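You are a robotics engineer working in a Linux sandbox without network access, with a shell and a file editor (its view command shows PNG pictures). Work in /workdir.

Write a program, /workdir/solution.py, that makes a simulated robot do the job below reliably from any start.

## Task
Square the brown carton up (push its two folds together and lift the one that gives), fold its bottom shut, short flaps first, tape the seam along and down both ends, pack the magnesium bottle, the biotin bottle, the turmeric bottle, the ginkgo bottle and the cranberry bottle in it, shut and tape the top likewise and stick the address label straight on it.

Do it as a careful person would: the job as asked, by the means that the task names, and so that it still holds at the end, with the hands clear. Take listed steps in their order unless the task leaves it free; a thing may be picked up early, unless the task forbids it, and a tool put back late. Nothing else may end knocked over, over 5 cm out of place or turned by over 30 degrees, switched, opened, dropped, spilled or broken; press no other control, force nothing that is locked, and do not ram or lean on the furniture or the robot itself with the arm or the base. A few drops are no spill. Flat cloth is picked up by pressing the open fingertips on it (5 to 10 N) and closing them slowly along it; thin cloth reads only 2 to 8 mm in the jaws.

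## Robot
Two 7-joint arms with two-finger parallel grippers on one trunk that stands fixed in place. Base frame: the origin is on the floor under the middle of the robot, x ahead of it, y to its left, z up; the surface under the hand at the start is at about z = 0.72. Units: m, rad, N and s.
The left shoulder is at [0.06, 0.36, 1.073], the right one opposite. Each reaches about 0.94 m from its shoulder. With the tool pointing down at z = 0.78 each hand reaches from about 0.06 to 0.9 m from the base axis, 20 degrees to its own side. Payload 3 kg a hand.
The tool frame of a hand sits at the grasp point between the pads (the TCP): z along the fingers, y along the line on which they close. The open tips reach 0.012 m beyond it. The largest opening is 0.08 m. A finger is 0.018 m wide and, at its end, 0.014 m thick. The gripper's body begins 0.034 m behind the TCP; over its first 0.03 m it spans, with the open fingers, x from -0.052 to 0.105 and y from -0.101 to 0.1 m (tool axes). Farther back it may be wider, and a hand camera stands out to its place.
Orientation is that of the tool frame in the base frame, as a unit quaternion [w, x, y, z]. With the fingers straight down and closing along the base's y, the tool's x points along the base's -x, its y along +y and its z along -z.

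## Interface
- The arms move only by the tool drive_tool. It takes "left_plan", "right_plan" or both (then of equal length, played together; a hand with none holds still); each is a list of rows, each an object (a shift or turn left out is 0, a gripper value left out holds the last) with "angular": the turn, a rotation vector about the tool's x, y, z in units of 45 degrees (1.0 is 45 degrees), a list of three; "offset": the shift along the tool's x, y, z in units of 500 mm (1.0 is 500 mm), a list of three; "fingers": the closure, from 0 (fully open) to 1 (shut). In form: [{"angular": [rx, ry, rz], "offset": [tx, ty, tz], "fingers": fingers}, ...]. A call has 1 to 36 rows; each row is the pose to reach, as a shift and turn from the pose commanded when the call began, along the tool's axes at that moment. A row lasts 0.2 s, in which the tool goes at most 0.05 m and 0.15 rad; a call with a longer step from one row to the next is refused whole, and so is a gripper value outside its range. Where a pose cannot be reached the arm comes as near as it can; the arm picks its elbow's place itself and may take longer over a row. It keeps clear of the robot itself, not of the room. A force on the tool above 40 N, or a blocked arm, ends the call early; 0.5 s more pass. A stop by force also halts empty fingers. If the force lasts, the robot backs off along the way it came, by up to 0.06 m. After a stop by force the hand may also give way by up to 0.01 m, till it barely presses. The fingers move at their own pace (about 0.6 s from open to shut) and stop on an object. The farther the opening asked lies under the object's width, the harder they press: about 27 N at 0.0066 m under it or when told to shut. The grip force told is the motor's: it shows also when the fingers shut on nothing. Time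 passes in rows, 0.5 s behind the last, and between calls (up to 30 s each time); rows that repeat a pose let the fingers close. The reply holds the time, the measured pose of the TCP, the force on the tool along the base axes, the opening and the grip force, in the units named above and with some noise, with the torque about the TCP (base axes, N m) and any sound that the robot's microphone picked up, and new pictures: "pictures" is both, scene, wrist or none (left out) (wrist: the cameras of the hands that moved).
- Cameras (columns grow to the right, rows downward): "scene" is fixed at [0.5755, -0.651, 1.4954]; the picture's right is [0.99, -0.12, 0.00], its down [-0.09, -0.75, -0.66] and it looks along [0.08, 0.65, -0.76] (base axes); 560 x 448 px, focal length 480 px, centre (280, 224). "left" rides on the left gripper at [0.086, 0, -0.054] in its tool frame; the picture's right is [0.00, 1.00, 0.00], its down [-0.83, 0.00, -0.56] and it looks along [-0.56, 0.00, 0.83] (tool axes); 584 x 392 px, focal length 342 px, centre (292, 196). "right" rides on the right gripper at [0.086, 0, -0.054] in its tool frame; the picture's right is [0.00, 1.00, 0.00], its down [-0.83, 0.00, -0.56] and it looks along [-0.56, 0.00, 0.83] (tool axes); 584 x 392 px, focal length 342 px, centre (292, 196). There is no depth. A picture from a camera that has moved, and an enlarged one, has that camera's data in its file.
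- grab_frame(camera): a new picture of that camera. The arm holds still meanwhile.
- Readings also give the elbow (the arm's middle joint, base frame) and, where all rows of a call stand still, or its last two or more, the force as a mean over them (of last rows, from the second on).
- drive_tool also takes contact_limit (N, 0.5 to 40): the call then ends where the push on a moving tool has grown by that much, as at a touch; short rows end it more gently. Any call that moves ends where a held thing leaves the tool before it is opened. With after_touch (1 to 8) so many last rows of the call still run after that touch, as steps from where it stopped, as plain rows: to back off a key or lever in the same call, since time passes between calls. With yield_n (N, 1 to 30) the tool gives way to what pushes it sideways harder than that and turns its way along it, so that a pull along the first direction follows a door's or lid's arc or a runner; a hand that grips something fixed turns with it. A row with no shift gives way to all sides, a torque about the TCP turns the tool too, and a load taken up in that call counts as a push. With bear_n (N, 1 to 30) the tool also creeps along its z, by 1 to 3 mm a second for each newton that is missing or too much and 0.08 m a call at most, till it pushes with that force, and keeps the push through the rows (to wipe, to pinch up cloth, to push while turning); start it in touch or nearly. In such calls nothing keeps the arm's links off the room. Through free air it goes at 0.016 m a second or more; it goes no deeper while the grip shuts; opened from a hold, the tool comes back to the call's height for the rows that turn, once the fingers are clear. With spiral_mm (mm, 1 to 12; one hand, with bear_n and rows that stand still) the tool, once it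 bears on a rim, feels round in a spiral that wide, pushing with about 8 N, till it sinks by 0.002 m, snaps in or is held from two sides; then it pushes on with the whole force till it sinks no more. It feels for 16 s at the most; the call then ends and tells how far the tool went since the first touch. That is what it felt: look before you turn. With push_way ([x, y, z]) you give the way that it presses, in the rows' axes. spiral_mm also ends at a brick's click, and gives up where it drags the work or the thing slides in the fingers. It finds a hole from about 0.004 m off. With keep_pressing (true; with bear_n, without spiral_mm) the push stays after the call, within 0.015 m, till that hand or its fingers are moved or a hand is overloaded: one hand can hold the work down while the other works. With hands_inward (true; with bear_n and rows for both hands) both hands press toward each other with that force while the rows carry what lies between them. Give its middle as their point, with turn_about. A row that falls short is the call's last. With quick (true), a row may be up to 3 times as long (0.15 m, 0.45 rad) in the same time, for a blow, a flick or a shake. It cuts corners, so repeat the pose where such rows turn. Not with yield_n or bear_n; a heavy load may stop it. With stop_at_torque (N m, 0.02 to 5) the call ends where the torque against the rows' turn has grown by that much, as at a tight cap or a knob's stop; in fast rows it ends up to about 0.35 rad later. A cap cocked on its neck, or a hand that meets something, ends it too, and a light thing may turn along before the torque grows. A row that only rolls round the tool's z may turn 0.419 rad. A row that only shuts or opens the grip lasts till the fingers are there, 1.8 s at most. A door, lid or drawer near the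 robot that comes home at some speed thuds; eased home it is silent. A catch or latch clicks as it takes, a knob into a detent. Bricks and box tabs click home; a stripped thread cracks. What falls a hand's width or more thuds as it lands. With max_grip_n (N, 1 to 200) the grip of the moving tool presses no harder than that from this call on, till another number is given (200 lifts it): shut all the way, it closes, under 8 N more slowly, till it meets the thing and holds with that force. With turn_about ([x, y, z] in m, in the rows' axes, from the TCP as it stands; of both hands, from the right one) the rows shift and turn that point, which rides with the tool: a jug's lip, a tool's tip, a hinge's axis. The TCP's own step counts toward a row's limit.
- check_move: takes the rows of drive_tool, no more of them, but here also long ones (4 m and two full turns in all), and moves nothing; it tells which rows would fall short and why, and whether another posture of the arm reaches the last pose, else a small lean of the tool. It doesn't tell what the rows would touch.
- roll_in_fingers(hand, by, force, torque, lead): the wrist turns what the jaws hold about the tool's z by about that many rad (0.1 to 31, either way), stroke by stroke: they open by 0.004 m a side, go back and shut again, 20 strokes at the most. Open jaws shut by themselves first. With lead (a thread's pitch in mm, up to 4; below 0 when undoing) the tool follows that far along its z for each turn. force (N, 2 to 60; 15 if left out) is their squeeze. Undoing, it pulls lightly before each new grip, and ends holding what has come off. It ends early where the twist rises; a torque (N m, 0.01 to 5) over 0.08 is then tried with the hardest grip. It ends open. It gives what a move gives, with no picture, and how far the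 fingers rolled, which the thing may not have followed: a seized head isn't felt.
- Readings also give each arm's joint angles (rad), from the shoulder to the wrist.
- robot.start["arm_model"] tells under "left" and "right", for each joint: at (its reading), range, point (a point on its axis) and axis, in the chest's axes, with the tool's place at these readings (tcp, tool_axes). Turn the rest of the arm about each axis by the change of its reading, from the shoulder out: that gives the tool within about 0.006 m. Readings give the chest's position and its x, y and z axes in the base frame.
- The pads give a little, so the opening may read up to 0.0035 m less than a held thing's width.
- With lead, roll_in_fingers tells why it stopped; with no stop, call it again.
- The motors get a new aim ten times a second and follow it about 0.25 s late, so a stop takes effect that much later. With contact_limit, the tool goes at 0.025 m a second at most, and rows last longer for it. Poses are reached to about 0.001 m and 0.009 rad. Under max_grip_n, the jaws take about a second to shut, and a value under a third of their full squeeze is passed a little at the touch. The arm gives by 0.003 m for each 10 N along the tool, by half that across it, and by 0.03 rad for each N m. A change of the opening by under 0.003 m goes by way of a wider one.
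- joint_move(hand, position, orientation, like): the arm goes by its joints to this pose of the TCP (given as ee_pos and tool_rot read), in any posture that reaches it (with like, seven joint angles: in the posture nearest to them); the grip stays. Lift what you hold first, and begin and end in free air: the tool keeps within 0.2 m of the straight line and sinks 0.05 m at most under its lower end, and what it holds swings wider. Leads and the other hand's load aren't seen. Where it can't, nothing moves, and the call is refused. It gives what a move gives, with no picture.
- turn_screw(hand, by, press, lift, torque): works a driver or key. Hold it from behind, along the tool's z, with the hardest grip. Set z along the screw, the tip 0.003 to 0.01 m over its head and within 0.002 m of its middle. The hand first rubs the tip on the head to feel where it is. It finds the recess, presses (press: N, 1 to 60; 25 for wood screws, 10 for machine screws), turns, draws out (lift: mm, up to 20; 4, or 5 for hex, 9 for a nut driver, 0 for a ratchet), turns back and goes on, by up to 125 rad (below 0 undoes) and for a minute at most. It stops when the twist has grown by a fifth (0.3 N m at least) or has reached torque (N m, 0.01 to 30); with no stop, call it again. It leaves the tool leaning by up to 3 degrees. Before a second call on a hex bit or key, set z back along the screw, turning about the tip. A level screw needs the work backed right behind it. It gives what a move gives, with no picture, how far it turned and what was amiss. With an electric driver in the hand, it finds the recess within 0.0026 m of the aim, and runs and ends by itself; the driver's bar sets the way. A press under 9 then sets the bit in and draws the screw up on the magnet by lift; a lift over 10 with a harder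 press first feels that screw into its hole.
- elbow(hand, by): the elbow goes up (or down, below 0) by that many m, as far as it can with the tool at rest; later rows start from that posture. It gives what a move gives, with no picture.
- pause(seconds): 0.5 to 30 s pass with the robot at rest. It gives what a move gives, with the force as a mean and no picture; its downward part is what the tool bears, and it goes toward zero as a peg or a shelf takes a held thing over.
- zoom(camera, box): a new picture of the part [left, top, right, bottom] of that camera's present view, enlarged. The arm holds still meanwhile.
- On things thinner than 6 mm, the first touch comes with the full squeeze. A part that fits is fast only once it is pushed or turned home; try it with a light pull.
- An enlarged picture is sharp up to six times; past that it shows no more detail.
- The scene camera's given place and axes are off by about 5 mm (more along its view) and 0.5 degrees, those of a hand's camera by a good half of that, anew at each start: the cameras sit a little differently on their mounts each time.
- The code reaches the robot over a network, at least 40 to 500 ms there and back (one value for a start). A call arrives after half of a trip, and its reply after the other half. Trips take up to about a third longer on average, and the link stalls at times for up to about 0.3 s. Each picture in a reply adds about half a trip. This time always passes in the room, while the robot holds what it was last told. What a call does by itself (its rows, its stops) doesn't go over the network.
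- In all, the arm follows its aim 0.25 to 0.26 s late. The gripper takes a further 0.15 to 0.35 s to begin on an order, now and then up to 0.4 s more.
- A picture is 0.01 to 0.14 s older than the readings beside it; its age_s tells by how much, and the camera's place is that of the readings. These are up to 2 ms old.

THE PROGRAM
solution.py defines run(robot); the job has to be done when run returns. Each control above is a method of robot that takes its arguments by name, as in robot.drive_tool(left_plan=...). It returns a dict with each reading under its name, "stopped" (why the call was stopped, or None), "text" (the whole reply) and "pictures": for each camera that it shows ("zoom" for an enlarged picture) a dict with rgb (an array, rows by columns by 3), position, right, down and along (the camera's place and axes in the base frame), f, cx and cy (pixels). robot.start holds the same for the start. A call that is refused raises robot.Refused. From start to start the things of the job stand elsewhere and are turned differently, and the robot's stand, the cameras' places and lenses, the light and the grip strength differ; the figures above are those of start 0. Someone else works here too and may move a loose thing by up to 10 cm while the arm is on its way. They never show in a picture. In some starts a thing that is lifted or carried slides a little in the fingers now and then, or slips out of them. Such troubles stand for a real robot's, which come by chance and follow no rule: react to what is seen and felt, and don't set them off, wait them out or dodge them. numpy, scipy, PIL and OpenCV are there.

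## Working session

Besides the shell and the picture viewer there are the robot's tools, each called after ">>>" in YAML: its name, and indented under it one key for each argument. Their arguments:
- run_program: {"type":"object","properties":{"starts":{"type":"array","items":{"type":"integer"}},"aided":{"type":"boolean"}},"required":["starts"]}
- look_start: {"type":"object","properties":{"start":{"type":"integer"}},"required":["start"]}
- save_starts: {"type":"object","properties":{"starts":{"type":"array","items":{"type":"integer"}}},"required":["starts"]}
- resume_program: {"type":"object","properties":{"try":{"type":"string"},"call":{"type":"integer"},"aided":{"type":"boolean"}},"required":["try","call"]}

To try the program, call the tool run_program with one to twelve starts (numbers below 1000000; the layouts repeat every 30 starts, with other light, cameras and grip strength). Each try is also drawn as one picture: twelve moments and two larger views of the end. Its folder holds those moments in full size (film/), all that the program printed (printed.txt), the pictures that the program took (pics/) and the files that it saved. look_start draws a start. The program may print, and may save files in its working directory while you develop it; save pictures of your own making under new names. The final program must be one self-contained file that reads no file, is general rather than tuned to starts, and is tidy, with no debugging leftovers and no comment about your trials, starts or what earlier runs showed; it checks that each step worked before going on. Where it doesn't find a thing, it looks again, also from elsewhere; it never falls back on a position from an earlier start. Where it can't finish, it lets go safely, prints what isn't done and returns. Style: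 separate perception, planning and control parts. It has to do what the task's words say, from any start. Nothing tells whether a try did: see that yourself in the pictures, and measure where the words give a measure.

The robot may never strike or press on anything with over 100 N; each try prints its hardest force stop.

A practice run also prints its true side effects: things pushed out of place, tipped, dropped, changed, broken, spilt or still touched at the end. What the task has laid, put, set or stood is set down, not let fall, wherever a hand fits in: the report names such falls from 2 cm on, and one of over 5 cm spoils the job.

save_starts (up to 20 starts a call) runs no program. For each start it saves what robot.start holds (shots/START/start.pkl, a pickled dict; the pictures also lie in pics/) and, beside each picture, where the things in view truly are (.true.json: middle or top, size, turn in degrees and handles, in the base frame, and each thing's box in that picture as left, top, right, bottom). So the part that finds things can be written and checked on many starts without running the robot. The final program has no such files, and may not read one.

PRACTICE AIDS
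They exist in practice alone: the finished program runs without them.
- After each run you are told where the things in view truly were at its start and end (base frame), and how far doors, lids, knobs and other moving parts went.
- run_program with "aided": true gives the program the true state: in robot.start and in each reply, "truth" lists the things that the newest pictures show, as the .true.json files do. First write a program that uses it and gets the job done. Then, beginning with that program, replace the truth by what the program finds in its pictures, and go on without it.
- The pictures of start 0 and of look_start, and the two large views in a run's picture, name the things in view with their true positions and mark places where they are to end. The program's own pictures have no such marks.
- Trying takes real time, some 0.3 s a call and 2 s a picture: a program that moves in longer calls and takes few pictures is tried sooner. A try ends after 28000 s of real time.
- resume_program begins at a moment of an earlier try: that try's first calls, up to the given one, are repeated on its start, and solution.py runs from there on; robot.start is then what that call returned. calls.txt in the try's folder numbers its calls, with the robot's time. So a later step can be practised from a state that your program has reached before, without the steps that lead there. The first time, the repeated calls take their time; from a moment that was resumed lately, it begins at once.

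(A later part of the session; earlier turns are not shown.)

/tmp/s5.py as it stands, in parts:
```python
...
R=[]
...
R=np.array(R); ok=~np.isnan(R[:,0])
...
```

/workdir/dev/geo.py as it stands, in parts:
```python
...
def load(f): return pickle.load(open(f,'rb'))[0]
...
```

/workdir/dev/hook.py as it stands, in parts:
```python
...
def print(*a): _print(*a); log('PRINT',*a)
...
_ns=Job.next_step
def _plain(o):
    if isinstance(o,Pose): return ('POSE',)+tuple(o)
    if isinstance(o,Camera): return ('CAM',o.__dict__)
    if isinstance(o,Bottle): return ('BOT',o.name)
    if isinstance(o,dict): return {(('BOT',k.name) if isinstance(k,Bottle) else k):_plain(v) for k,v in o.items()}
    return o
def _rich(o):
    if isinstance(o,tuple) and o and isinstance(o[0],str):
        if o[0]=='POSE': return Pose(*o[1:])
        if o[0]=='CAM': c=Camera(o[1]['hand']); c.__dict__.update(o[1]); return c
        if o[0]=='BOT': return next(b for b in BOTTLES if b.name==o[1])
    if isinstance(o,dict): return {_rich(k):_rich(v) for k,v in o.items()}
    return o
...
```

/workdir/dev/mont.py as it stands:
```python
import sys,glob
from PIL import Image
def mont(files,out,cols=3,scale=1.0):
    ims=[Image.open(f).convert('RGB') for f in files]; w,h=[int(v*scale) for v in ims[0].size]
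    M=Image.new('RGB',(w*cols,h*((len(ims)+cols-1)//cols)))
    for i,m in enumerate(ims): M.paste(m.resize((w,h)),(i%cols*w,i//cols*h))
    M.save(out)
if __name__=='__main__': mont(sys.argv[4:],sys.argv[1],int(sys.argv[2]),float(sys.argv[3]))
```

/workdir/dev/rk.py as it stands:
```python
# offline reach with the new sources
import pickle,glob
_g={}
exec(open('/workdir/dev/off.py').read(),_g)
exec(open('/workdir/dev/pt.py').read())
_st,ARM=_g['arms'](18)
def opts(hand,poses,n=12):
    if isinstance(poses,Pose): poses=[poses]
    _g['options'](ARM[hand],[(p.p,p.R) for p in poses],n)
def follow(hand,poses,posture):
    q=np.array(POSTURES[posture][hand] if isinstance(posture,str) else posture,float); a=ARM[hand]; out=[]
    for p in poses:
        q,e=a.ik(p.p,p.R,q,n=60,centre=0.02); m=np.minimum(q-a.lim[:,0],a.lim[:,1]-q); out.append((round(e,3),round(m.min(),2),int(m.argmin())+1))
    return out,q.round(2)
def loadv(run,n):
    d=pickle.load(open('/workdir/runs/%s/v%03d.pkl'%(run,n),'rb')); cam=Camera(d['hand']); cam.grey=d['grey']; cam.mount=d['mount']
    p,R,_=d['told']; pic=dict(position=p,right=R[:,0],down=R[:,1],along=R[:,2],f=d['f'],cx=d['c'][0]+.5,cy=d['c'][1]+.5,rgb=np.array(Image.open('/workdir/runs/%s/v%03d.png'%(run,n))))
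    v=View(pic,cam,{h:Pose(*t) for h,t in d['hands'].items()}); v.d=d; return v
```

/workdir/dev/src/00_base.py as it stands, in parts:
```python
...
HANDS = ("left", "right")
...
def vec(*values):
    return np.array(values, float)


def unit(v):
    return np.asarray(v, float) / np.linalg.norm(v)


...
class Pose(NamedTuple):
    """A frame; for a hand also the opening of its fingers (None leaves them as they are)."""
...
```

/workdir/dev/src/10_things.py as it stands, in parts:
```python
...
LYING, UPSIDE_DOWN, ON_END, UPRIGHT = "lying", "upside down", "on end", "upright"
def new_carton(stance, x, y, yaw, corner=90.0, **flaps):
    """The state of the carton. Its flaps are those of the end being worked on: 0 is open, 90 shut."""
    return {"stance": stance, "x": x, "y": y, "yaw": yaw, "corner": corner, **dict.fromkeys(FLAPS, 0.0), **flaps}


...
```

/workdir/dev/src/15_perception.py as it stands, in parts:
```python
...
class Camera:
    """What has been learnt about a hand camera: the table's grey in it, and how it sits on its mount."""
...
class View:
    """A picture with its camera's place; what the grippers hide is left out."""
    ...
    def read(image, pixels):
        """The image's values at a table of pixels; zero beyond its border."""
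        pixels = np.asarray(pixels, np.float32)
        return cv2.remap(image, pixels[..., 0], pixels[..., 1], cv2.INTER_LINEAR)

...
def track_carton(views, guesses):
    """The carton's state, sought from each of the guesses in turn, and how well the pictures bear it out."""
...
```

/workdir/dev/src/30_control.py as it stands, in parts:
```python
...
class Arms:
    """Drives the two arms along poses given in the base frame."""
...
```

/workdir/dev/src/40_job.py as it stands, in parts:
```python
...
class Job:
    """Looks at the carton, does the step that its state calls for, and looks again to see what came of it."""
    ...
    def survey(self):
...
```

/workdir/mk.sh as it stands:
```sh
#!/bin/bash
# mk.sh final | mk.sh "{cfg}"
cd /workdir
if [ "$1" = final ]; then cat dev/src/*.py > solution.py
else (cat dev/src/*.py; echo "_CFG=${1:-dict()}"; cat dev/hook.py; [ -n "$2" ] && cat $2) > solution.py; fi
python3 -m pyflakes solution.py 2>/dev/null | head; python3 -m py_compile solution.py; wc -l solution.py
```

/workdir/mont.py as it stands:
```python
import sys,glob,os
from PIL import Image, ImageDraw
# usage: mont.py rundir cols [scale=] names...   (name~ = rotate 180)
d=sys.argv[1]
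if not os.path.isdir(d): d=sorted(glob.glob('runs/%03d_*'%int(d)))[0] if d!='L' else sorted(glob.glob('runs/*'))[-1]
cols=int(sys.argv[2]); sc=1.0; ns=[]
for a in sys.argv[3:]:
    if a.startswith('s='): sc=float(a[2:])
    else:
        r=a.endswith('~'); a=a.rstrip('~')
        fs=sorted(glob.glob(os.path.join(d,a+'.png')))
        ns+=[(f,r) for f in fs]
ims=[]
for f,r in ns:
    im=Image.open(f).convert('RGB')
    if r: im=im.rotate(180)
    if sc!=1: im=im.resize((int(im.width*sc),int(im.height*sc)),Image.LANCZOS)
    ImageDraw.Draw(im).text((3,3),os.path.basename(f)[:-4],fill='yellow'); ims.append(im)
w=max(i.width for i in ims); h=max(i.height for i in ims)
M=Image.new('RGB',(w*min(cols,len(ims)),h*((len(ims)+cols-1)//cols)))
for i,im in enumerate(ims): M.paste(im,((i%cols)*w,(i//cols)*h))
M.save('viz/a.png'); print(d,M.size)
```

View /tmp/a.png

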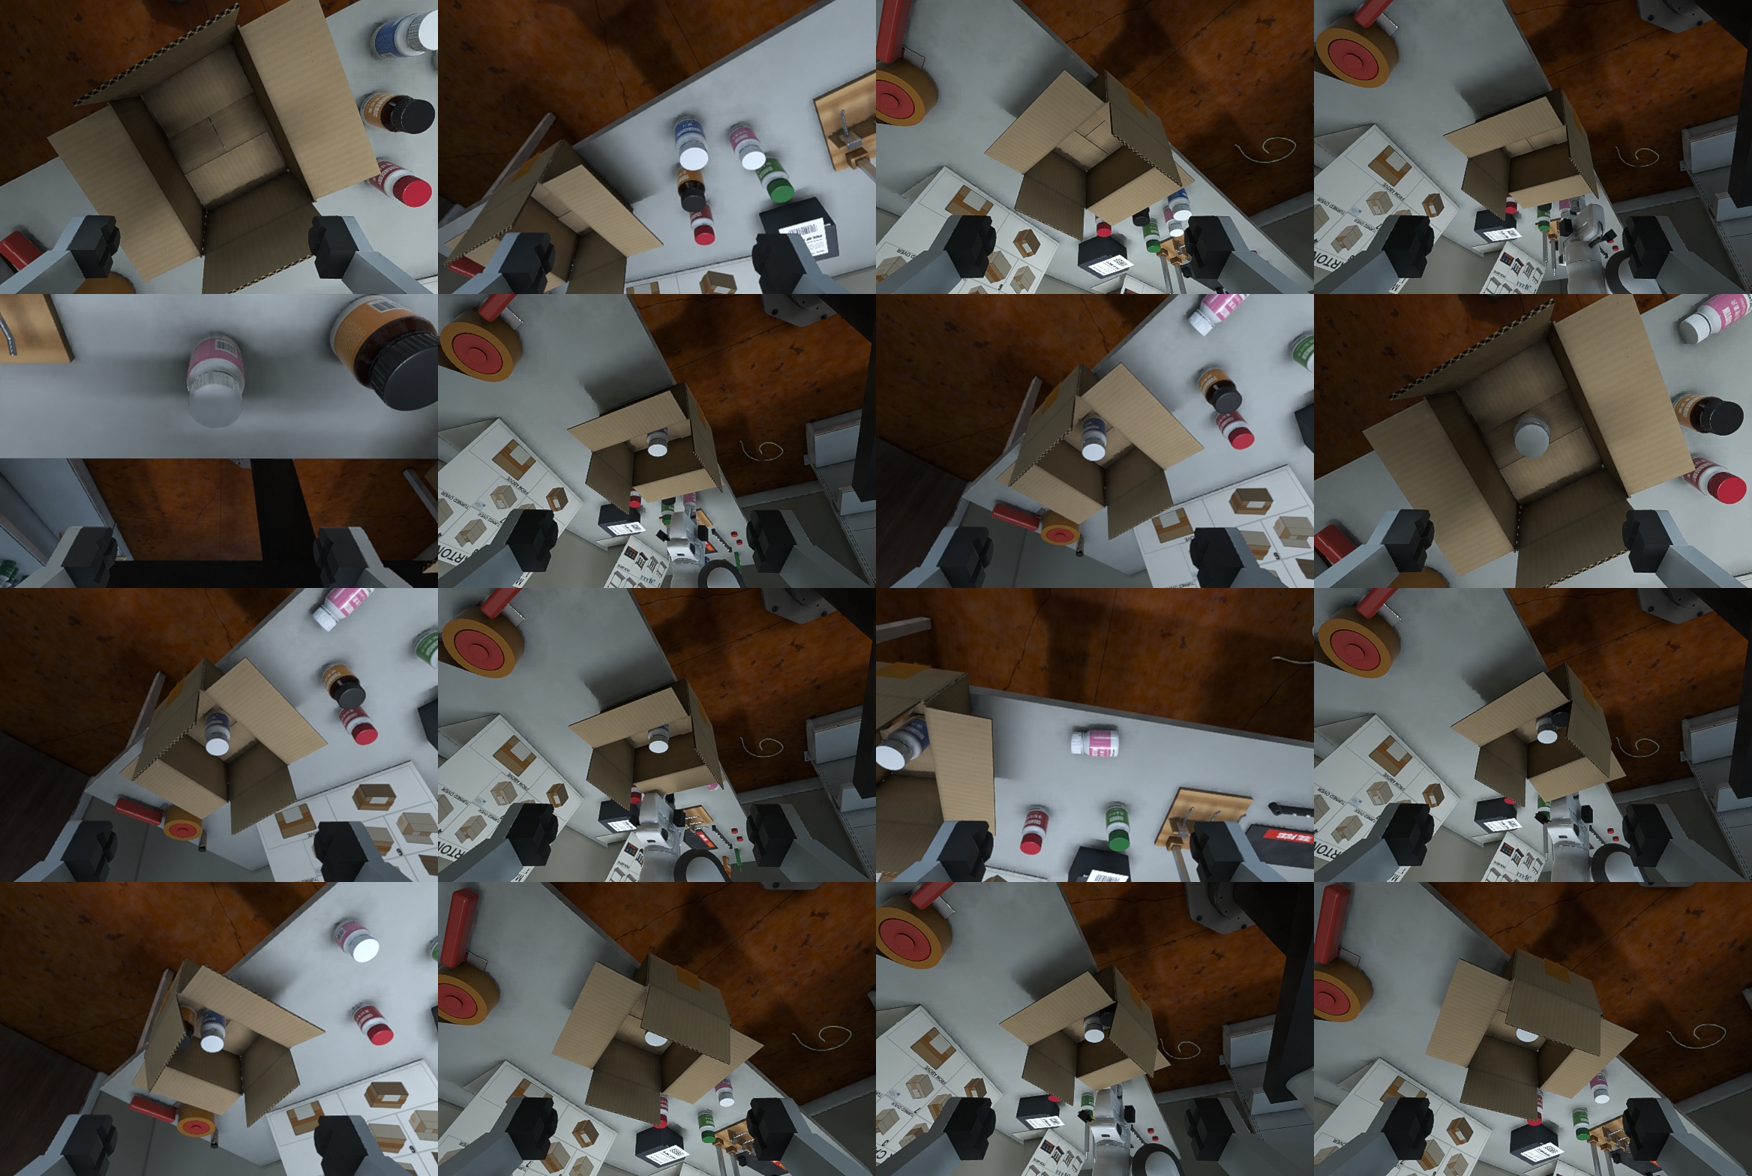

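```bash
cd /workdir; cat >> dev/rk.py <<'EOF'

import json
_cams={}
def loadp(run,name):
    f='/workdir/runs/%s/pics/%s'%(run,name); j=json.load(open(f+'.json')); j['rgb']=np.array(Image.open(f+'.png').convert('RGB')); hand=name.split('_')[1]
    cam=_cams.setdefault((run,hand),Camera(hand)); Rc=np.column_stack([j[k] for k in ('right','down','along')])
    Rl=np.column_stack([(0,1,0),unit((-.83,0,-.56)),unit((-.56,0,.83))]); R=Rc@Rl.T
    return View(j,cam,{hand:Pose(np.array(j['position'])-R@vec(.086,0,-.054),R,.08)})
def pics(run,lo=0,hi=9999): return sorted((n for n in (f.split('/')[-1][:-4] for f in glob.glob('/workdir/runs/%s/pics/*.png'%run)) if 'scene' not in n and lo<=int(n.split('_')[0])<=hi),key=lambda n:int(n.split('_')[0]))
EOF
cat > /tmp/k.py <<'EOF'
exec(open('/workdir/dev/rk.py').read())
import sys
run=sys.argv[1]
for n in pics(run,0,30): loadp(run,n)
c=new_carton(UPRIGHT,.625,-.122,0,88,left=-90.,right=-90.)
calls=[l.split() for l in open('/workdir/runs/%s/calls.txt'%run) if 'grab' in l]; P=[n for n in pics(run) if not n.startswith('000')]
for n,k in zip(P,calls):
    if int(k[0])<int(sys.argv[2]) or int(k[0])>int(sys.argv[3]) or 'left' in n: continue
    r,s=track_carton([loadp(run,n)],[c])
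    if s>.6: c=r
    print(n,k[:2],' '.join('%s=%s'%(k,v if isinstance(v,str) else '%.3f'%v if k in 'xy' else '%.0f'%v) for k,v in r.items()),'%.2f'%s)
EOF
python3 /tmp/k.py 083_start155 330 500; python3 /tmp/k.py 083_start151 310 540;  grep -n "CARRY_HEIGHT =\|CARRY_HEIGHT,.*=\|HIGH.* = " dev/src/[012]*.py
```

```text
389_right ['344', '560.6'] stance=upright x=0.626 y=-0.125 yaw=-0 corner=93 right=-87 far=2 left=-87 near=-0 0.94
398_right ['352', '571.8'] stance=upright x=0.626 y=-0.124 yaw=-0 corner=92 right=-87 far=1 left=-87 near=0 0.97
411_right ['365', '596.5'] stance=upright x=0.626 y=-0.125 yaw=-0 corner=93 right=-87 far=1 left=-86 near=0 0.96
421_right ['374', '610.0'] stance=upright x=0.627 y=-0.124 yaw=-0 corner=93 right=-87 far=2 left=-87 near=-1 0.94
424_right ['377', '614.2'] stance=upright x=0.625 y=-0.126 yaw=-0 corner=93 right=-88 far=1 left=-87 near=1 0.98
428_right ['381', '618.3'] stance=upright x=0.623 y=-0.125 yaw=-0 corner=92 right=-87 far=1 left=-88 near=0 0.93
450_right ['402', '646.1'] stance=upright x=0.626 y=-0.125 yaw=-1 corner=93 right=-86 far=2 left=-87 near=0 0.92
459_right ['411', '662.3'] stance=upright x=0.626 y=-0.125 yaw=-0 corner=92 right=-86 far=1 left=-88 near=0 0.93
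491_right ['441', '722.9'] stance=upright x=0.593 y=-0.135 yaw=9 corner=93 right=-89 far=2 left=-70 near=0 0.87
504_right ['453', '744.8'] stance=upright x=0.592 y=-0.141 yaw=14 corner=93 right=-89 far=3 left=-69 near=1 0.94
516_right ['465', '769.7'] stance=upright x=0.592 y=-0.141 yaw=13 corner=93 right=-93 far=3 left=-91 near=1 0.92
526_right ['474', '783.8'] stance=upright x=0.591 y=-0.141 yaw=13 corner=93 right=-90 far=1 left=-91 near=17 0.92
538_right ['486', '805.5'] stance=upright x=0.591 y=-0.146 yaw=17 corner=93 right=-92 far=2 left=-91 near=17 0.94
547_right ['495', '820.5'] stance=upright x=0.590 y=-0.146 yaw=17 corner=93 right=-90 far=1 left=-91 near=20 0.90
367_right ['320', '581.8'] stance=upright x=0.626 y=-0.127 yaw=1 corner=92 right=-90 far=-2 left=-88 near=-0 0.96
376_right ['329', '596.4'] stance=upright x=0.624 y=-0.129 yaw=1 corner=92 right=-87 far=-2 left=-86 near=-0 0.94
379_right ['332', '601.0'] stance=upright x=0.622 y=-0.128 yaw=1 corner=91 right=-82 far=-5 left=-83 near=-0 0.83
383_right ['336', '605.8'] stance=upright x=0.621 y=-0.125 yaw=1 corner=92 right=-85 far=-4 left=-76 near=-1 0.77
405_right ['357', '635.5'] stance=upright x=0.624 y=-0.129 yaw=1 corner=92 right=-87 far=-2 left=-86 near=-1 0.93
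433_right ['383', '691.5'] stance=upright x=0.626 y=-0.126 yaw=1 corner=92 right=-90 far=-1 left=-88 near=-0 0.95
444_right ['394', '710.8'] stance=upright x=0.626 y=-0.126 yaw=1 corner=92 right=-90 far=-1 left=-88 near=-0 0.94
454_right ['403', '725.0'] stance=upright x=0.624 y=-0.129 yaw=1 corner=92 right=-87 far=-2 left=-86 near=-1 0.94
457_right ['406', '729.5'] stance=upright x=0.622 y=-0.128 yaw=1 corner=91 right=-82 far=-5 left=-83 near=-0 0.85
461_right ['410', '734.4'] stance=upright x=0.621 y=-0.125 yaw=1 corner=91 right=-85 far=-5 left=-76 near=-1 0.75
483_right ['431', '766.3'] stance=upright x=0.624 y=-0.129 yaw=1 corner=92 right=-87 far=-2 left=-86 near=-0 0.94
492_right ['440', '782.3'] stance=upright x=0.625 y=-0.127 yaw=1 corner=92 right=-89 far=-1 left=-87 near=-0 0.96
506_right ['453', '809.2'] stance=upright x=0.624 y=-0.122 yaw=0 corner=92 right=-88 far=-1 left=-86 near=-0 0.90
533_right ['479', '859.7'] stance=upright x=0.622 y=-0.136 yaw=-9 corner=92 right=-86 far=-2 left=-86 near=-1 0.96
557_right ['502', '900.0'] stance=upright x=0.622 y=-0.138 yaw=-11 corner=92 right=-86 far=-2 left=-86 near=-0 0.96
573_right ['518', '931.8'] stance=upright x=0.622 y=-0.138 yaw=-11 corner=92 right=-86 far=-2 left=-86 near=-0 0.95
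590_right ['534', '963.3'] stance=upright x=0.622 y=-0.138 yaw=-11 corner=91 right=-86 far=-2 left=-86 near=-0 0.96
dev/src/20_planning.py:4:HIGH, CARRY_HEIGHT, CARTON_FLOOR = 1.12, 0.95, TABLE + 0.0075
```

```bash
cd /workdir; sed -n 1,132p dev/src/30_control.py; sed -n 300,440p dev/src/15_perception.py
```

```text
# ========================================================================================= control


class Trouble(Exception):
    """A move did not go as planned; the step may be tried again."""


class GiveUp(Exception):
    """The job cannot be finished."""


class Arms:
    """Drives the two arms along poses given in the base frame."""

    def __init__(self, robot):
        self.robot = robot
        self.reply = robot.start
        self.aim = {hand: self.pose(hand) for hand in HANDS}
        self.sounds = []

    def pose(self, hand):
        w, x, y, z = self.reply[hand + "_tool_rot"]
        return Pose(np.array(self.reply[hand + "_ee_pos"], float), Rotation.from_quat([x, y, z, w]).as_matrix())

    def gap(self, hand):
        return self.reply[hand + "_finger_gap"]

    def force(self, hand):
        return np.array(self.reply.get(hand + "_mean force", self.reply[hand + "_wrist_force"]), float)

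    def move(self, step=0.04, swing=0.12, **arguments):
        """Lead one hand or both through their waypoints, in rows of at most step m and swing rad.

        Tells whether a touch that was asked for (contact_limit) ended the move.
        """
        ways = {hand: arguments.pop(hand) for hand in HANDS if hand in arguments}
        ways = {hand: [way] if isinstance(way, Pose) else list(way) for hand, way in ways.items()}
        rows = {hand: [] for hand in ways}
        here = dict(self.aim)
        for goals in zip(*ways.values()):
            legs = {hand: (here[hand], goal, rotation_between(here[hand].R, goal.R)) for hand, goal in zip(ways, goals)}
            count = max(max(np.linalg.norm(goal.p - start.p) / step, np.linalg.norm(spin) / swing)
                        for start, goal, spin in legs.values())
            count = max(1, int(np.ceil(count - 1e-6)))
            for hand, (start, goal, spin) in legs.items():
                rows[hand] += [Pose(start.p + k * (goal.p - start.p),
                                    start.R @ Rotation.from_rotvec(k * spin).as_matrix(), goal.gap)
                               for k in np.arange(1, count + 1) / count]
                here[hand] = goal
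        total = len(next(iter(rows.values())))
        return any(self._drive({hand: row[i:i + 36] for hand, row in rows.items()}, arguments)
                   for i in range(0, total, 36))

    def _drive(self, rows, options):
        plans = {hand + "_plan": [self._row(hand, pose) for pose in poses] for hand, poses in rows.items()}
        self.reply = self.robot.drive_tool(**plans, **options)
        self.sounds += [line for line in self.reply["text"].splitlines() if line.startswith("heard")]
        stopped = self.reply["stopped"]
        short = [hand for hand in rows if hand + " hand out of reach" in self.reply["text"]]
        for hand, poses in rows.items():
            led_astray = stopped or hand in short or "bear_n" in options
            self.aim[hand] = self.pose(hand) if led_astray else poses[-1].opened(None)
        if stopped:
            if "contact_limit" in options and "as much as was asked" in stopped:
                return True
            raise Trouble(stopped)
        for hand in short:
            if np.linalg.norm(self.aim[hand].p - rows[hand][-1].p) > 0.015:
                raise Trouble(f"the {hand} hand does not reach its goal")
        return False

    def _row(self, hand, pose):
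        start = self.aim[hand]
        row = {"offset": (start.local(pose.p) / 0.5).tolist(),
               "angular": (rotation_between(start.R, pose.R) / (np.pi / 4)).tolist()}
        if pose.gap is not None:
            row["fingers"] = float(np.clip(1 - pose.gap / 0.08, 0, 1))
        return row

    def shift(self, hand, shift, **options):
        return self.move(**{hand: self.aim[hand].moved(shift)}, **options)

    def grip(self, hand, gap):
        self.move(**{hand: self.aim[hand].opened(gap)}, max_grip_n=200)
        return self.gap(hand)

    def press(self, hand, force, rows=5):
        """Bear straight down with this force and keep doing so while the other hand works."""
        here = self.aim[hand]
        self.move(**{hand: [here] * rows}, bear_n=force, push_way=(-Z @ here.R).tolist(), keep_pressing=True)

    def heard(self):
        """The sounds since this was last asked."""
        sounds, self.sounds = self.sounds, []
        return " ".join(sounds)

    def lean_on(self, hand, way, force):
        """Set a hand down gently at the end of its way, and keep bearing down there."""
        self.move(**{hand: way[:-1] + [way[-1].moved(0.018 * Z)]})
        self.move(**{hand: way[-1].moved(-0.002 * Z)}, step=0.005, contact_limit=6)
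        self.press(hand, force, 8)

    def weigh(self, hand, seconds=0.6):
        self.reply = self.robot.pause(seconds=seconds)
        return self.force(hand)

    def settle(self, **goals):
        """Go to these poses and take out what the arms miss them by; gives what had to be added to each."""
        self.move(**goals, step=0.005)
        for _ in range(2):
            self.move(**{hand: self.aim[hand].moved(0.7 * (goal.p - self.pose(hand).p)) for hand, goal in goals.items()})
        return {hand: self.aim[hand].p - goal.p for hand, goal in goals.items()}

    def rise(self, height, *hands):
        """Lift those of the hands that are lower than this."""
        low = {hand: within_stretch(hand, self.aim[hand].at_height(height)) for hand in hands if self.aim[hand].p[2] < height - 0.005}
        if low:
            self.move(**low)

    def repose(self, hand, pose, posture):
        """Go to a pose in free air by the joints, ending near the named posture."""
        x, y, z, w = Rotation.from_matrix(pose.R).as_quat().tolist()
        try:
            self.reply = self.robot.joint_move(hand=hand, position=pose.p.tolist(), orientation=[w, x, y, z],
                                               like=joints_for(hand, posture, pose.R))
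        except self.robot.Refused as refusal:
            raise Trouble(str(refusal)) from refusal
        self.aim[hand] = self.pose(hand)

    def picture(self, hand):
        return self.robot.grab_frame(camera=hand)["pictures"][hand]

    contrasts = [np.zeros((len(shifts), 5))]
    for view in views:
        weights, normals = view.outline(shape)
        if len(weights):
            pixels = view.project(weights @ np.vstack(shape) + shifts[:, None])
            step = view.read(view.log, pixels + 1.5 * normals) - view.read(view.log, pixels - 1.5 * normals)
            contrasts.append(np.tanh(np.linalg.norm(step, axis=2) / 0.25))
    return np.hstack(contrasts).mean(1)


def likeness(bottle, state, views, shifts):
    """For each shift of this state, how like the bottle the pictures look there, by its colours and its outline."""
    frame, shares = bottle.frame(state), []
    for part, colour, unseen in zip(bottle.coat(), (bottle.band_colour, bottle.band_colour, bottle.cap_colour), (0.6, 0.0, 0.4)):
        points, normals = frame.point(part[:, :3]), part[:, 3:] @ frame.R.T
        total, count = 0.5 * unseen, 0.5
        for view in views:
            facing = ramp(normals @ unit(view.told.p - points.mean(0)), 0.25, 0.9)
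            pixels = view.project(points + shifts[:, None])
            seen = view.read(view.clear, pixels) * facing
            total, count = total + np.sum(view.read(view.colour(colour), pixels) * seen, 1), count + seen.sum(1)
        shares.append(total / count)
    band, beside, cap = shares
    return clarity(bottle.shape(state), views, shifts) * ramp(band - beside, -0.1, 0.6) * ramp(cap, 0.15, 0.6)


def standing_hopes(views, bottle, floor):
    """How well the colours suit the bottle standing at each place."""
    radius = bottle.cap_width / 2
    top = ground_map(views, bottle.cap_colour, floor + bottle.height)
    cap = scan([(top, np.vstack([ring(0.3 * radius, count=4), ring(0.7 * radius)]), 1)])
    alone = ramp(scan([(top, ring(1.5 * radius), 1)]), 2.0, 0.0)
    band = scan([(ground_map(views, bottle.band_colour, floor + z, bottle.width / 2), ring(0.007, count=4), 1 / 3)
                 for z in (0.022, 0.032, 0.042)])
    return cap * alone * band


def lying_hopes(views, bottle, floor, yaws):
    """How well the colours along its upper side suit the bottle lying at each place and turn."""
    def part(colour, width, low, high):
        points = patch(bottle.height * vec(low - 0.5, high - 0.5), (-0.012, 0.012), 0.008)
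        return scan([(ground_map(views, colour, floor + (bottle.width + 0.9 * width) / 2), points, 1)], yaws)

    band, foot, shoulder = (part(bottle.band_colour, bottle.width, *span) for span in ((0.22, 0.6), (0.1, 0.1), (0.7, 0.7)))
    return np.maximum(band - (foot + shoulder) / 2, 0) * part(bottle.cap_colour, bottle.cap_width, 0.85, 0.96)


def find_bottle(views, bottle, floors, near=None):
    """Colours tell where the bottle may stand or lie; a closer comparison tells at which of these places it does.

    For each height on which it may rest, floors gives that part of the map. Places close to near count for more.
    """
    yaws, shifts = np.arange(-180, 180, 10), patch((-0.014, 0.014), (-0.014, 0.014), 0.002) @ np.eye(2, 3)
    trials, found = [near] * bool(near and "stance" in near), []
    for floor, part in floors.items():
        trials += [standing_at(place["x"], place["y"], floor) for place in peaks(part * standing_hopes(views, bottle, floor), (0,), 5)]
        trials += [{**place, "yaw": wrap(place["yaw"] + turned), "stance": LYING, "floor": floor}
                   for place in peaks(part * lying_hopes(views, bottle, floor, yaws), yaws, 3) for turned in (-15, 0, 15, 165, 180, 195)]
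    for trial in trials:
        scores = likeness(bottle, trial, views, shifts)
        dx, dy, _ = shifts[np.argmax(scores)]
        weight = ramp(distance(trial, near), 0.9, 0.12) if near else 1.0
        found.append((weight * scores.max(), scores.max(), {**trial, "x": trial["x"] + dx, "y": trial["y"] + dy}))
    _, score, place = max(found, key=lambda entry: entry[0])
    spread = {"x": 0.005, "y": 0.005, **({"yaw": 8.0} if place["stance"] == LYING else {})}
    place, support = fit(bottle.shape, place, spread, views, None, (4, 3))
    return place if score > 0.3 and support > 0.4 else None


def area_inside(views, carton, known):
    """The most that a view shows of bottles' colours through the carton's opening, leaving out the known shapes in it."""
    step, areas = 0.002, []
    xs, ys = np.meshgrid(np.arange(-0.1, 0.1, step), np.arange(-0.07, 0.07, step))
    opening = rim_frame(carton).point(np.dstack([xs, ys, 0 * xs]))
    for view in views:
        unknown = view.clear * (1 - cv2.dilate(view.silhouette(known), np.ones((13, 13))) if known else 1)
        foreign = np.max([view.colour(name) for name in ("grey", "blue", "pink", "green", "red")], axis=0) - view.colour("card")
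        shown = view.read(foreign * unknown, view.project(opening)) > 0.5
        areas.append(cv2.morphologyEx(shown.astype(np.uint8), cv2.MORPH_OPEN, np.ones((5, 5))).sum() * step ** 2)
    return max(areas)


def find_table_edge(views):
    """The x of the table's front edge, from pictures taken above the table."""
    pale = ground_map(views, "pale", TABLE)[:, np.abs(MAP_Y) < 0.4]
    rise = pale[3:] + pale[2:-1] - pale[1:-2] - pale[:-3]
    return MAP_X[1 + np.argmax(np.clip(rise, -0.3, 0.3).mean(1))] + CELL / 2


def bare_table(views):
    """For each place of the map, how much of the table around it is seen to be bare."""
    return scan([(ground_map(views, "grey", TABLE), np.vstack([ring(0.02), ring(0.05)]), 1)])[0]


def with_other_flaps(carton):
    """The standing carton with its flaps in the other ways in which they come to rest."""
    ways = ((88, 25, 25), (88, 50, 50), (88, 90, 90), (88, -80, 40), (88, -80, -80), (0, -80, -80), (0, 0, 0))
    return [{**carton, "far": short, "near": short, "left": left, "right": right}
            for short, left, right in ways if carton["stance"] in (UPSIDE_DOWN, UPRIGHT)]


def track_carton(views, guesses):
    """The carton's state, sought from each of the guesses in turn, and how well the pictures bear it out."""
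    best, best_support = None, 0.0
    for guess in guesses + with_other_flaps(guesses[-1]):
        steps, spread = {"x": 0.016, "y": 0.016, "yaw": 6.0}, {**PLACE, "corner": 4.0}
        if guess["stance"] == LYING:
            steps["corner"] = 8.0
        elif guess["stance"] != ON_END:
            steps.update(dict.fromkeys(FLAPS, 16.0))
            spread.update(dict.fromkeys(FLAPS, 6.0))
        state, support = fit(carton_shape, climb(carton_shape, guess, steps, views, "card"), spread, views, "card")
        if support > best_support + 0.03:
            best, best_support = state, support
        if best_support > 0.74:
            break
    if best and max(best["left"], best["right"]) > 35:
        best.update({name: 88.0 for name in ("far", "near") if best[name] > 45})
    return best, best_support


def taped_share(views, points, facing, aside):
    """The share of these points of a face that look unlike the card to both sides, in the best view."""
    shares = [0.0]
    for view in views:
        pixels = view.project(np.array([points, points + aside, points - aside]))
        seen = view.read(view.clear, pixels).min(0) > 0.99
        if unit(view.told.p - points.mean(0)) @ facing > 0.2 and seen.mean() > 0.2:
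            colours = view.read(view.log, pixels)[:, seen]
            change = colours[0] - colours[1:]
            unlike, redder = np.linalg.norm(change, axis=2).min(0) > 0.15, (change[..., 0] - change[..., 1]).min(0) > 0.05
            shares.append(np.mean(unlike | redder))
    return max(shares)


def bare_parts_of_seam(views, carton):
    """Which of the seam and its two ends show no tape."""
    rim = rim_frame(carton)
    parts = {"along the seam": (np.insert(patch((-0.1, 0.1), (-0.01, 0.01), 0.01), 2, CARD / 2, axis=1), Z)}
    for name, end in (("down the far end", 1), ("down the near end", -1)):
        wall = np.insert(patch((-0.01, 0.01), (-0.034, -0.01), 0.005), 0, end * (END_WALL + CARD / 2), axis=1)
```

```bash
cd /workdir; cat > /tmp/pm.py <<'EOF'
exec(open('/workdir/dev/rk.py').read())
import sys
sys.path.insert(0,'/workdir/dev')
from mont import mont
fs=[]
for a in sys.argv[3:]:
    run,ks=a.split(':'); calls=[int(l.split()[0]) for l in open('/workdir/runs/%s/calls.txt'%run) if 'grab' in l]; P=[n for n in pics(run) if not n.startswith('000')]
    m=dict(zip(calls,P)); fs+=['/workdir/runs/%s/pics/%s.png'%(run,m[int(k)]) for k in ks.split(',')]
mont(fs,'/tmp/a.png',int(sys.argv[1]),float(sys.argv[2]))
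EOF
python3 /tmp/pm.py 4 0.72 083_start151:328,341,360,402,415,461,478,501 083_start157:301,314,329,333,346,352,362,386
```

```text
(no output)
```

View /tmp/a.png

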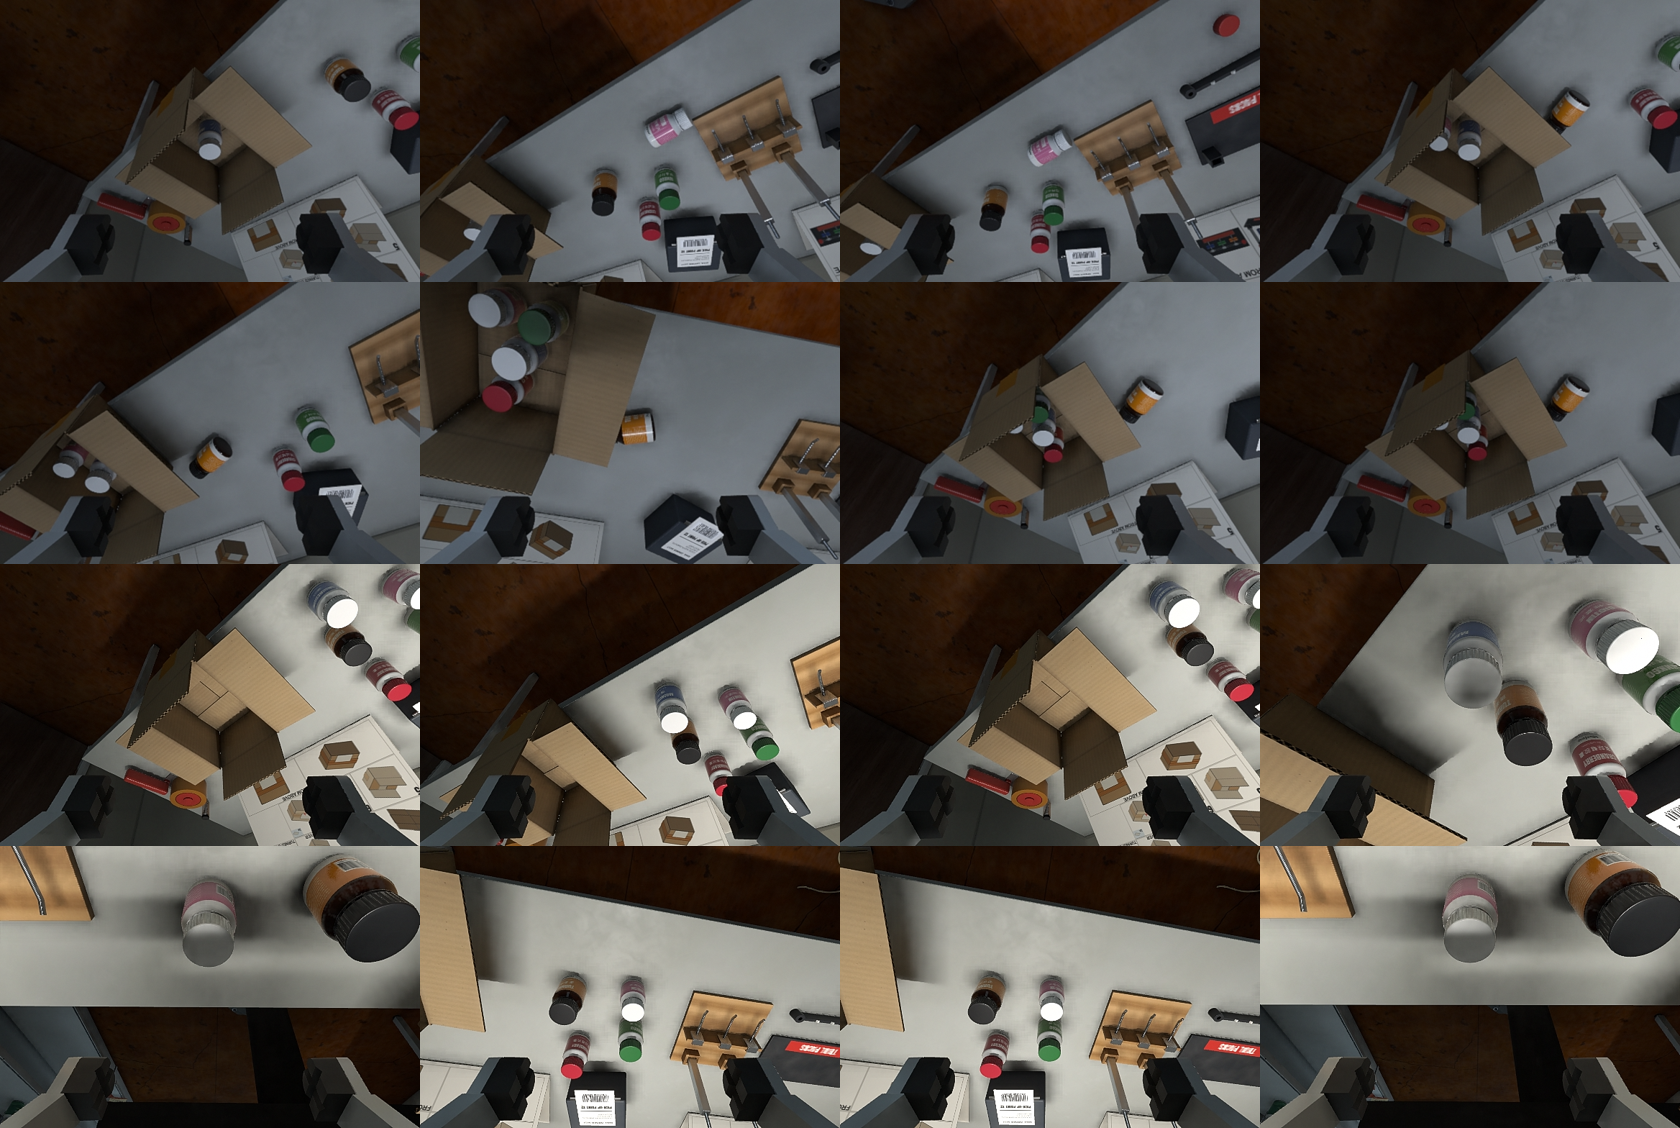

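```bash
cd /workdir; cat > dev/mkstate.py <<'EOF'
# mkstate.py run n "python statements on s": a state file for resuming a final-form run
import sys,pickle,glob,json
from collections import Counter
exec(open('/workdir/dev/rk.py').read())
exec(open('/workdir/dev/src/30_control.py').read()); exec(open('/workdir/dev/src/40_job.py').read())
run,n=sys.argv[1],int(sys.argv[2])
Arms.__init__=lambda s,r:None
s=Job(None); P=[p for p in pics(run) if not p.startswith('000')]
for h in HANDS: _cams[run,h]=s.cameras[h]
it=iter(P); s.views_from=lambda **k:[loadp(run,next(it)) for h in k]
s.survey(); del s.views_from
exec(sys.argv[3])
H=open('/workdir/dev/hook.py').read(); exec(H[H.index('def _plain'):H.index('def _rich')])
pickle.dump({k:_plain(v) for k,v in s.__dict__.items() if k!='arms'},open('/workdir/runs/%s/state%d.pkl'%(run,n),'wb'))
print(s.table_edge,s.gun,s.label,s.bottles)
EOF
python3 dev/mkstate.py 083_start155 433 "
s.carton=new_carton(UPRIGHT,.6,-.13,5,92,left=-80.,right=-90.); s.sealed={'bottom'}; s.packed={'magnesium':(0.,0.),'turmeric':(-.05,-.028)}; del s.places_inside[:2], s.bottles['magnesium'], s.bottles['turmeric']; s.bottles['biotin']=standing_at(.68,.16)"
python3 dev/mkstate.py 083_start151 459 "
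s.carton=new_carton(UPRIGHT,.625,-.125,0,92,left=-87.,right=-90.); s.sealed={'bottom'}; s.packed=dict(zip(('magnesium','biotin','ginkgo','cranberry'),PLACES_INSIDE)); del s.places_inside[:4]; s.bottles={'turmeric':dict(stance=LYING,x=.737,y=.034,yaw=-70.,floor=TABLE)}" | cut -c1-200
./mk.sh "dict(maxtries=5,maxtrouble=0,state='/workdir/runs/083_start155/state433.pkl')"
```

```text
0.5420000000000001 {'x': np.float64(0.7532326572458202), 'y': np.float64(-0.4117742121169001), 'yaw': np.float64(8.976659076358454)} {'x': np.float64(0.9117777815210084), 'y': np.float64(0.23120316242835448), 'yaw': np.float64(-6.9838351089257324), 'z': 0.7949999999999999} {'biotin': {'stance': 'upright', 'x': 0.68, 'y': 0.16, 'yaw': 0.0, 'floor': 0.72}, 'ginkgo': {'stance': 'upright', 'x': np.float64(0.7553741275291387), 'y': np.float64(0.23281035076128148), 'yaw': 0.0, 'floor': 0.72}, 'cranberry': {'stance': 'upright', 'x': np.float64(0.7919909603708953), 'y': np.float64(0.07627437342195449), 'yaw': 0.0, 'floor': 0.72}}
0.5420000000000001 {'x': np.float64(0.7270962832941533), 'y': np.float64(-0.4078643947545678), 'yaw': np.float64(11.19761825844752)} {'x': np.float64(0.9377425269021818), 'y': np.float64(0.20967253431
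2340 solution.py
```

>>> resume_program:
  try: "083_start155"
  call: 433
  aided: true

```text
start 155: the program ran to its end; ended at 1136 s after 252 calls; force stops 0; side effects: none; picture: runs/084_start155/film.png
truly, at the start (base frame, m): brown carton middle [0.708, -0.083, 0.722], turned -91.0 degrees; magnesium bottle middle [0.616, 0.142, 0.764], turned -96.0 degrees; brown carton inside top [0.659, -0.082, 0.798], turned -91.0 degrees; biotin bottle middle [0.671, 0.218, 0.758], turned -86.0 degrees; turmeric bottle middle [0.696, 0.104, 0.763], turned -62.0 degrees; ginkgo bottle middle [0.756, 0.234, 0.761], turned -69.0 degrees; cranberry bottle middle [0.793, 0.077, 0.762], turned -64.0 degrees; address label middle [0.912, 0.233, 0.795], turned -97.0 degrees; brown carton back bottom flap middle [0.612, -0.232, 0.731], turned to 0.0 degrees (shut 90.0, open 0.0); brown carton back wall middle [0.706, -0.233, 0.731], turned to 178.0 degrees (shut 90.0, open 0.0); brown carton front bottom flap middle [0.614, -0.082, 0.722], turned to 0.0 degrees (shut 90.0, open 0.0); brown carton back top flap middle [0.8, -0.235, 0.731], turned to 0.0 degrees (shut 90.0, open 0.0); brown carton left bottom flap middle [0.619, -0.052, 0.728], turned to 0.0 degrees (shut 90.0, open 0.0); red tape gun middle [0.753, -0.411, 0.749], turned 9.0 degrees; brown carton left wall middle [0.709, -0.053, 0.728], turned to 2.0 degrees (shut 90.0, open 0.0); brown carton front top flap middle [0.802, -0.085, 0.722], turned to 0.0 degrees (shut 90.0, open 0.0)
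truly, at the end (base frame, m): brown carton middle [0.589, -0.075, 0.777], turned 0.0 degrees; address label middle [0.592, -0.181, 0.835], turned -90.0 degrees; brown carton left top flap middle [0.524, -0.15, 0.829], turned to 89.9 degrees (shut 90.0, open 0.0); brown carton front top flap middle [0.589, -0.113, 0.833], turned to 90.2 degrees (shut 90.0, open 0.0); brown carton back top flap middle [0.596, -0.19, 0.833], turned to 90.2 degrees (shut 90.0, open 0.0); brown carton left wall middle [0.486, -0.152, 0.777], turned to 87.5 degrees (shut 90.0, open 0.0); brown carton back wall middle [0.596, -0.228, 0.777], turned to 92.5 degrees (shut 90.0, open 0.0); brown carton right top flap middle [0.661, -0.153, 0.829], turned to 89.9 degrees (shut 90.0, open 0.0); brown carton front bottom flap middle [0.589, -0.113, 0.722], turned to 90.0 degrees (shut 90.0, open 0.0); brown carton right wall middle [0.699, -0.151, 0.777], turned to 87.5 degrees (shut 90.0, open 0.0)
truly, parts that move: brown carton back bottom flap turns from 90 (shut) to 0 (open) degrees: 0 at the start, -1.5 to 90.3 on the way, 90 at the end; brown carton back wall turns from 90 (shut) to 0 (open) degrees: 178 at the start, 45 to 178 on the way, 92.5 at the end; brown carton front bottom flap turns from 90 (shut) to 0 (open) degrees: 0 at the start, -1.5 to 90.3 on the way, 90 at the end; brown carton back top flap turns from 90 (shut) to 0 (open) degrees: 0 at the start, -158.8 to 90.7 on the way, 90.2 at the end; brown carton left bottom flap turns from 90 (shut) to 0 (open) degrees: 0 at the start, 0 to 91.2 on the way, 89.7 at the end; brown carton left wall turns from 90 (shut) to 0 (open) degrees: 2 at the start, 2 to 135 on the way, 87.5 at the end; brown carton front top flap turns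 from 90 (shut) to 0 (open) degrees: 0 at the start, -159.7 to 90.3 on the way, 90.2 at the end; brown carton left top flap turns from 90 (shut) to 0 (open) degrees: 0 at the start, 0 to 101.7 on the way, 89.9 at the end
The carton is packed, taped and labelled.
```

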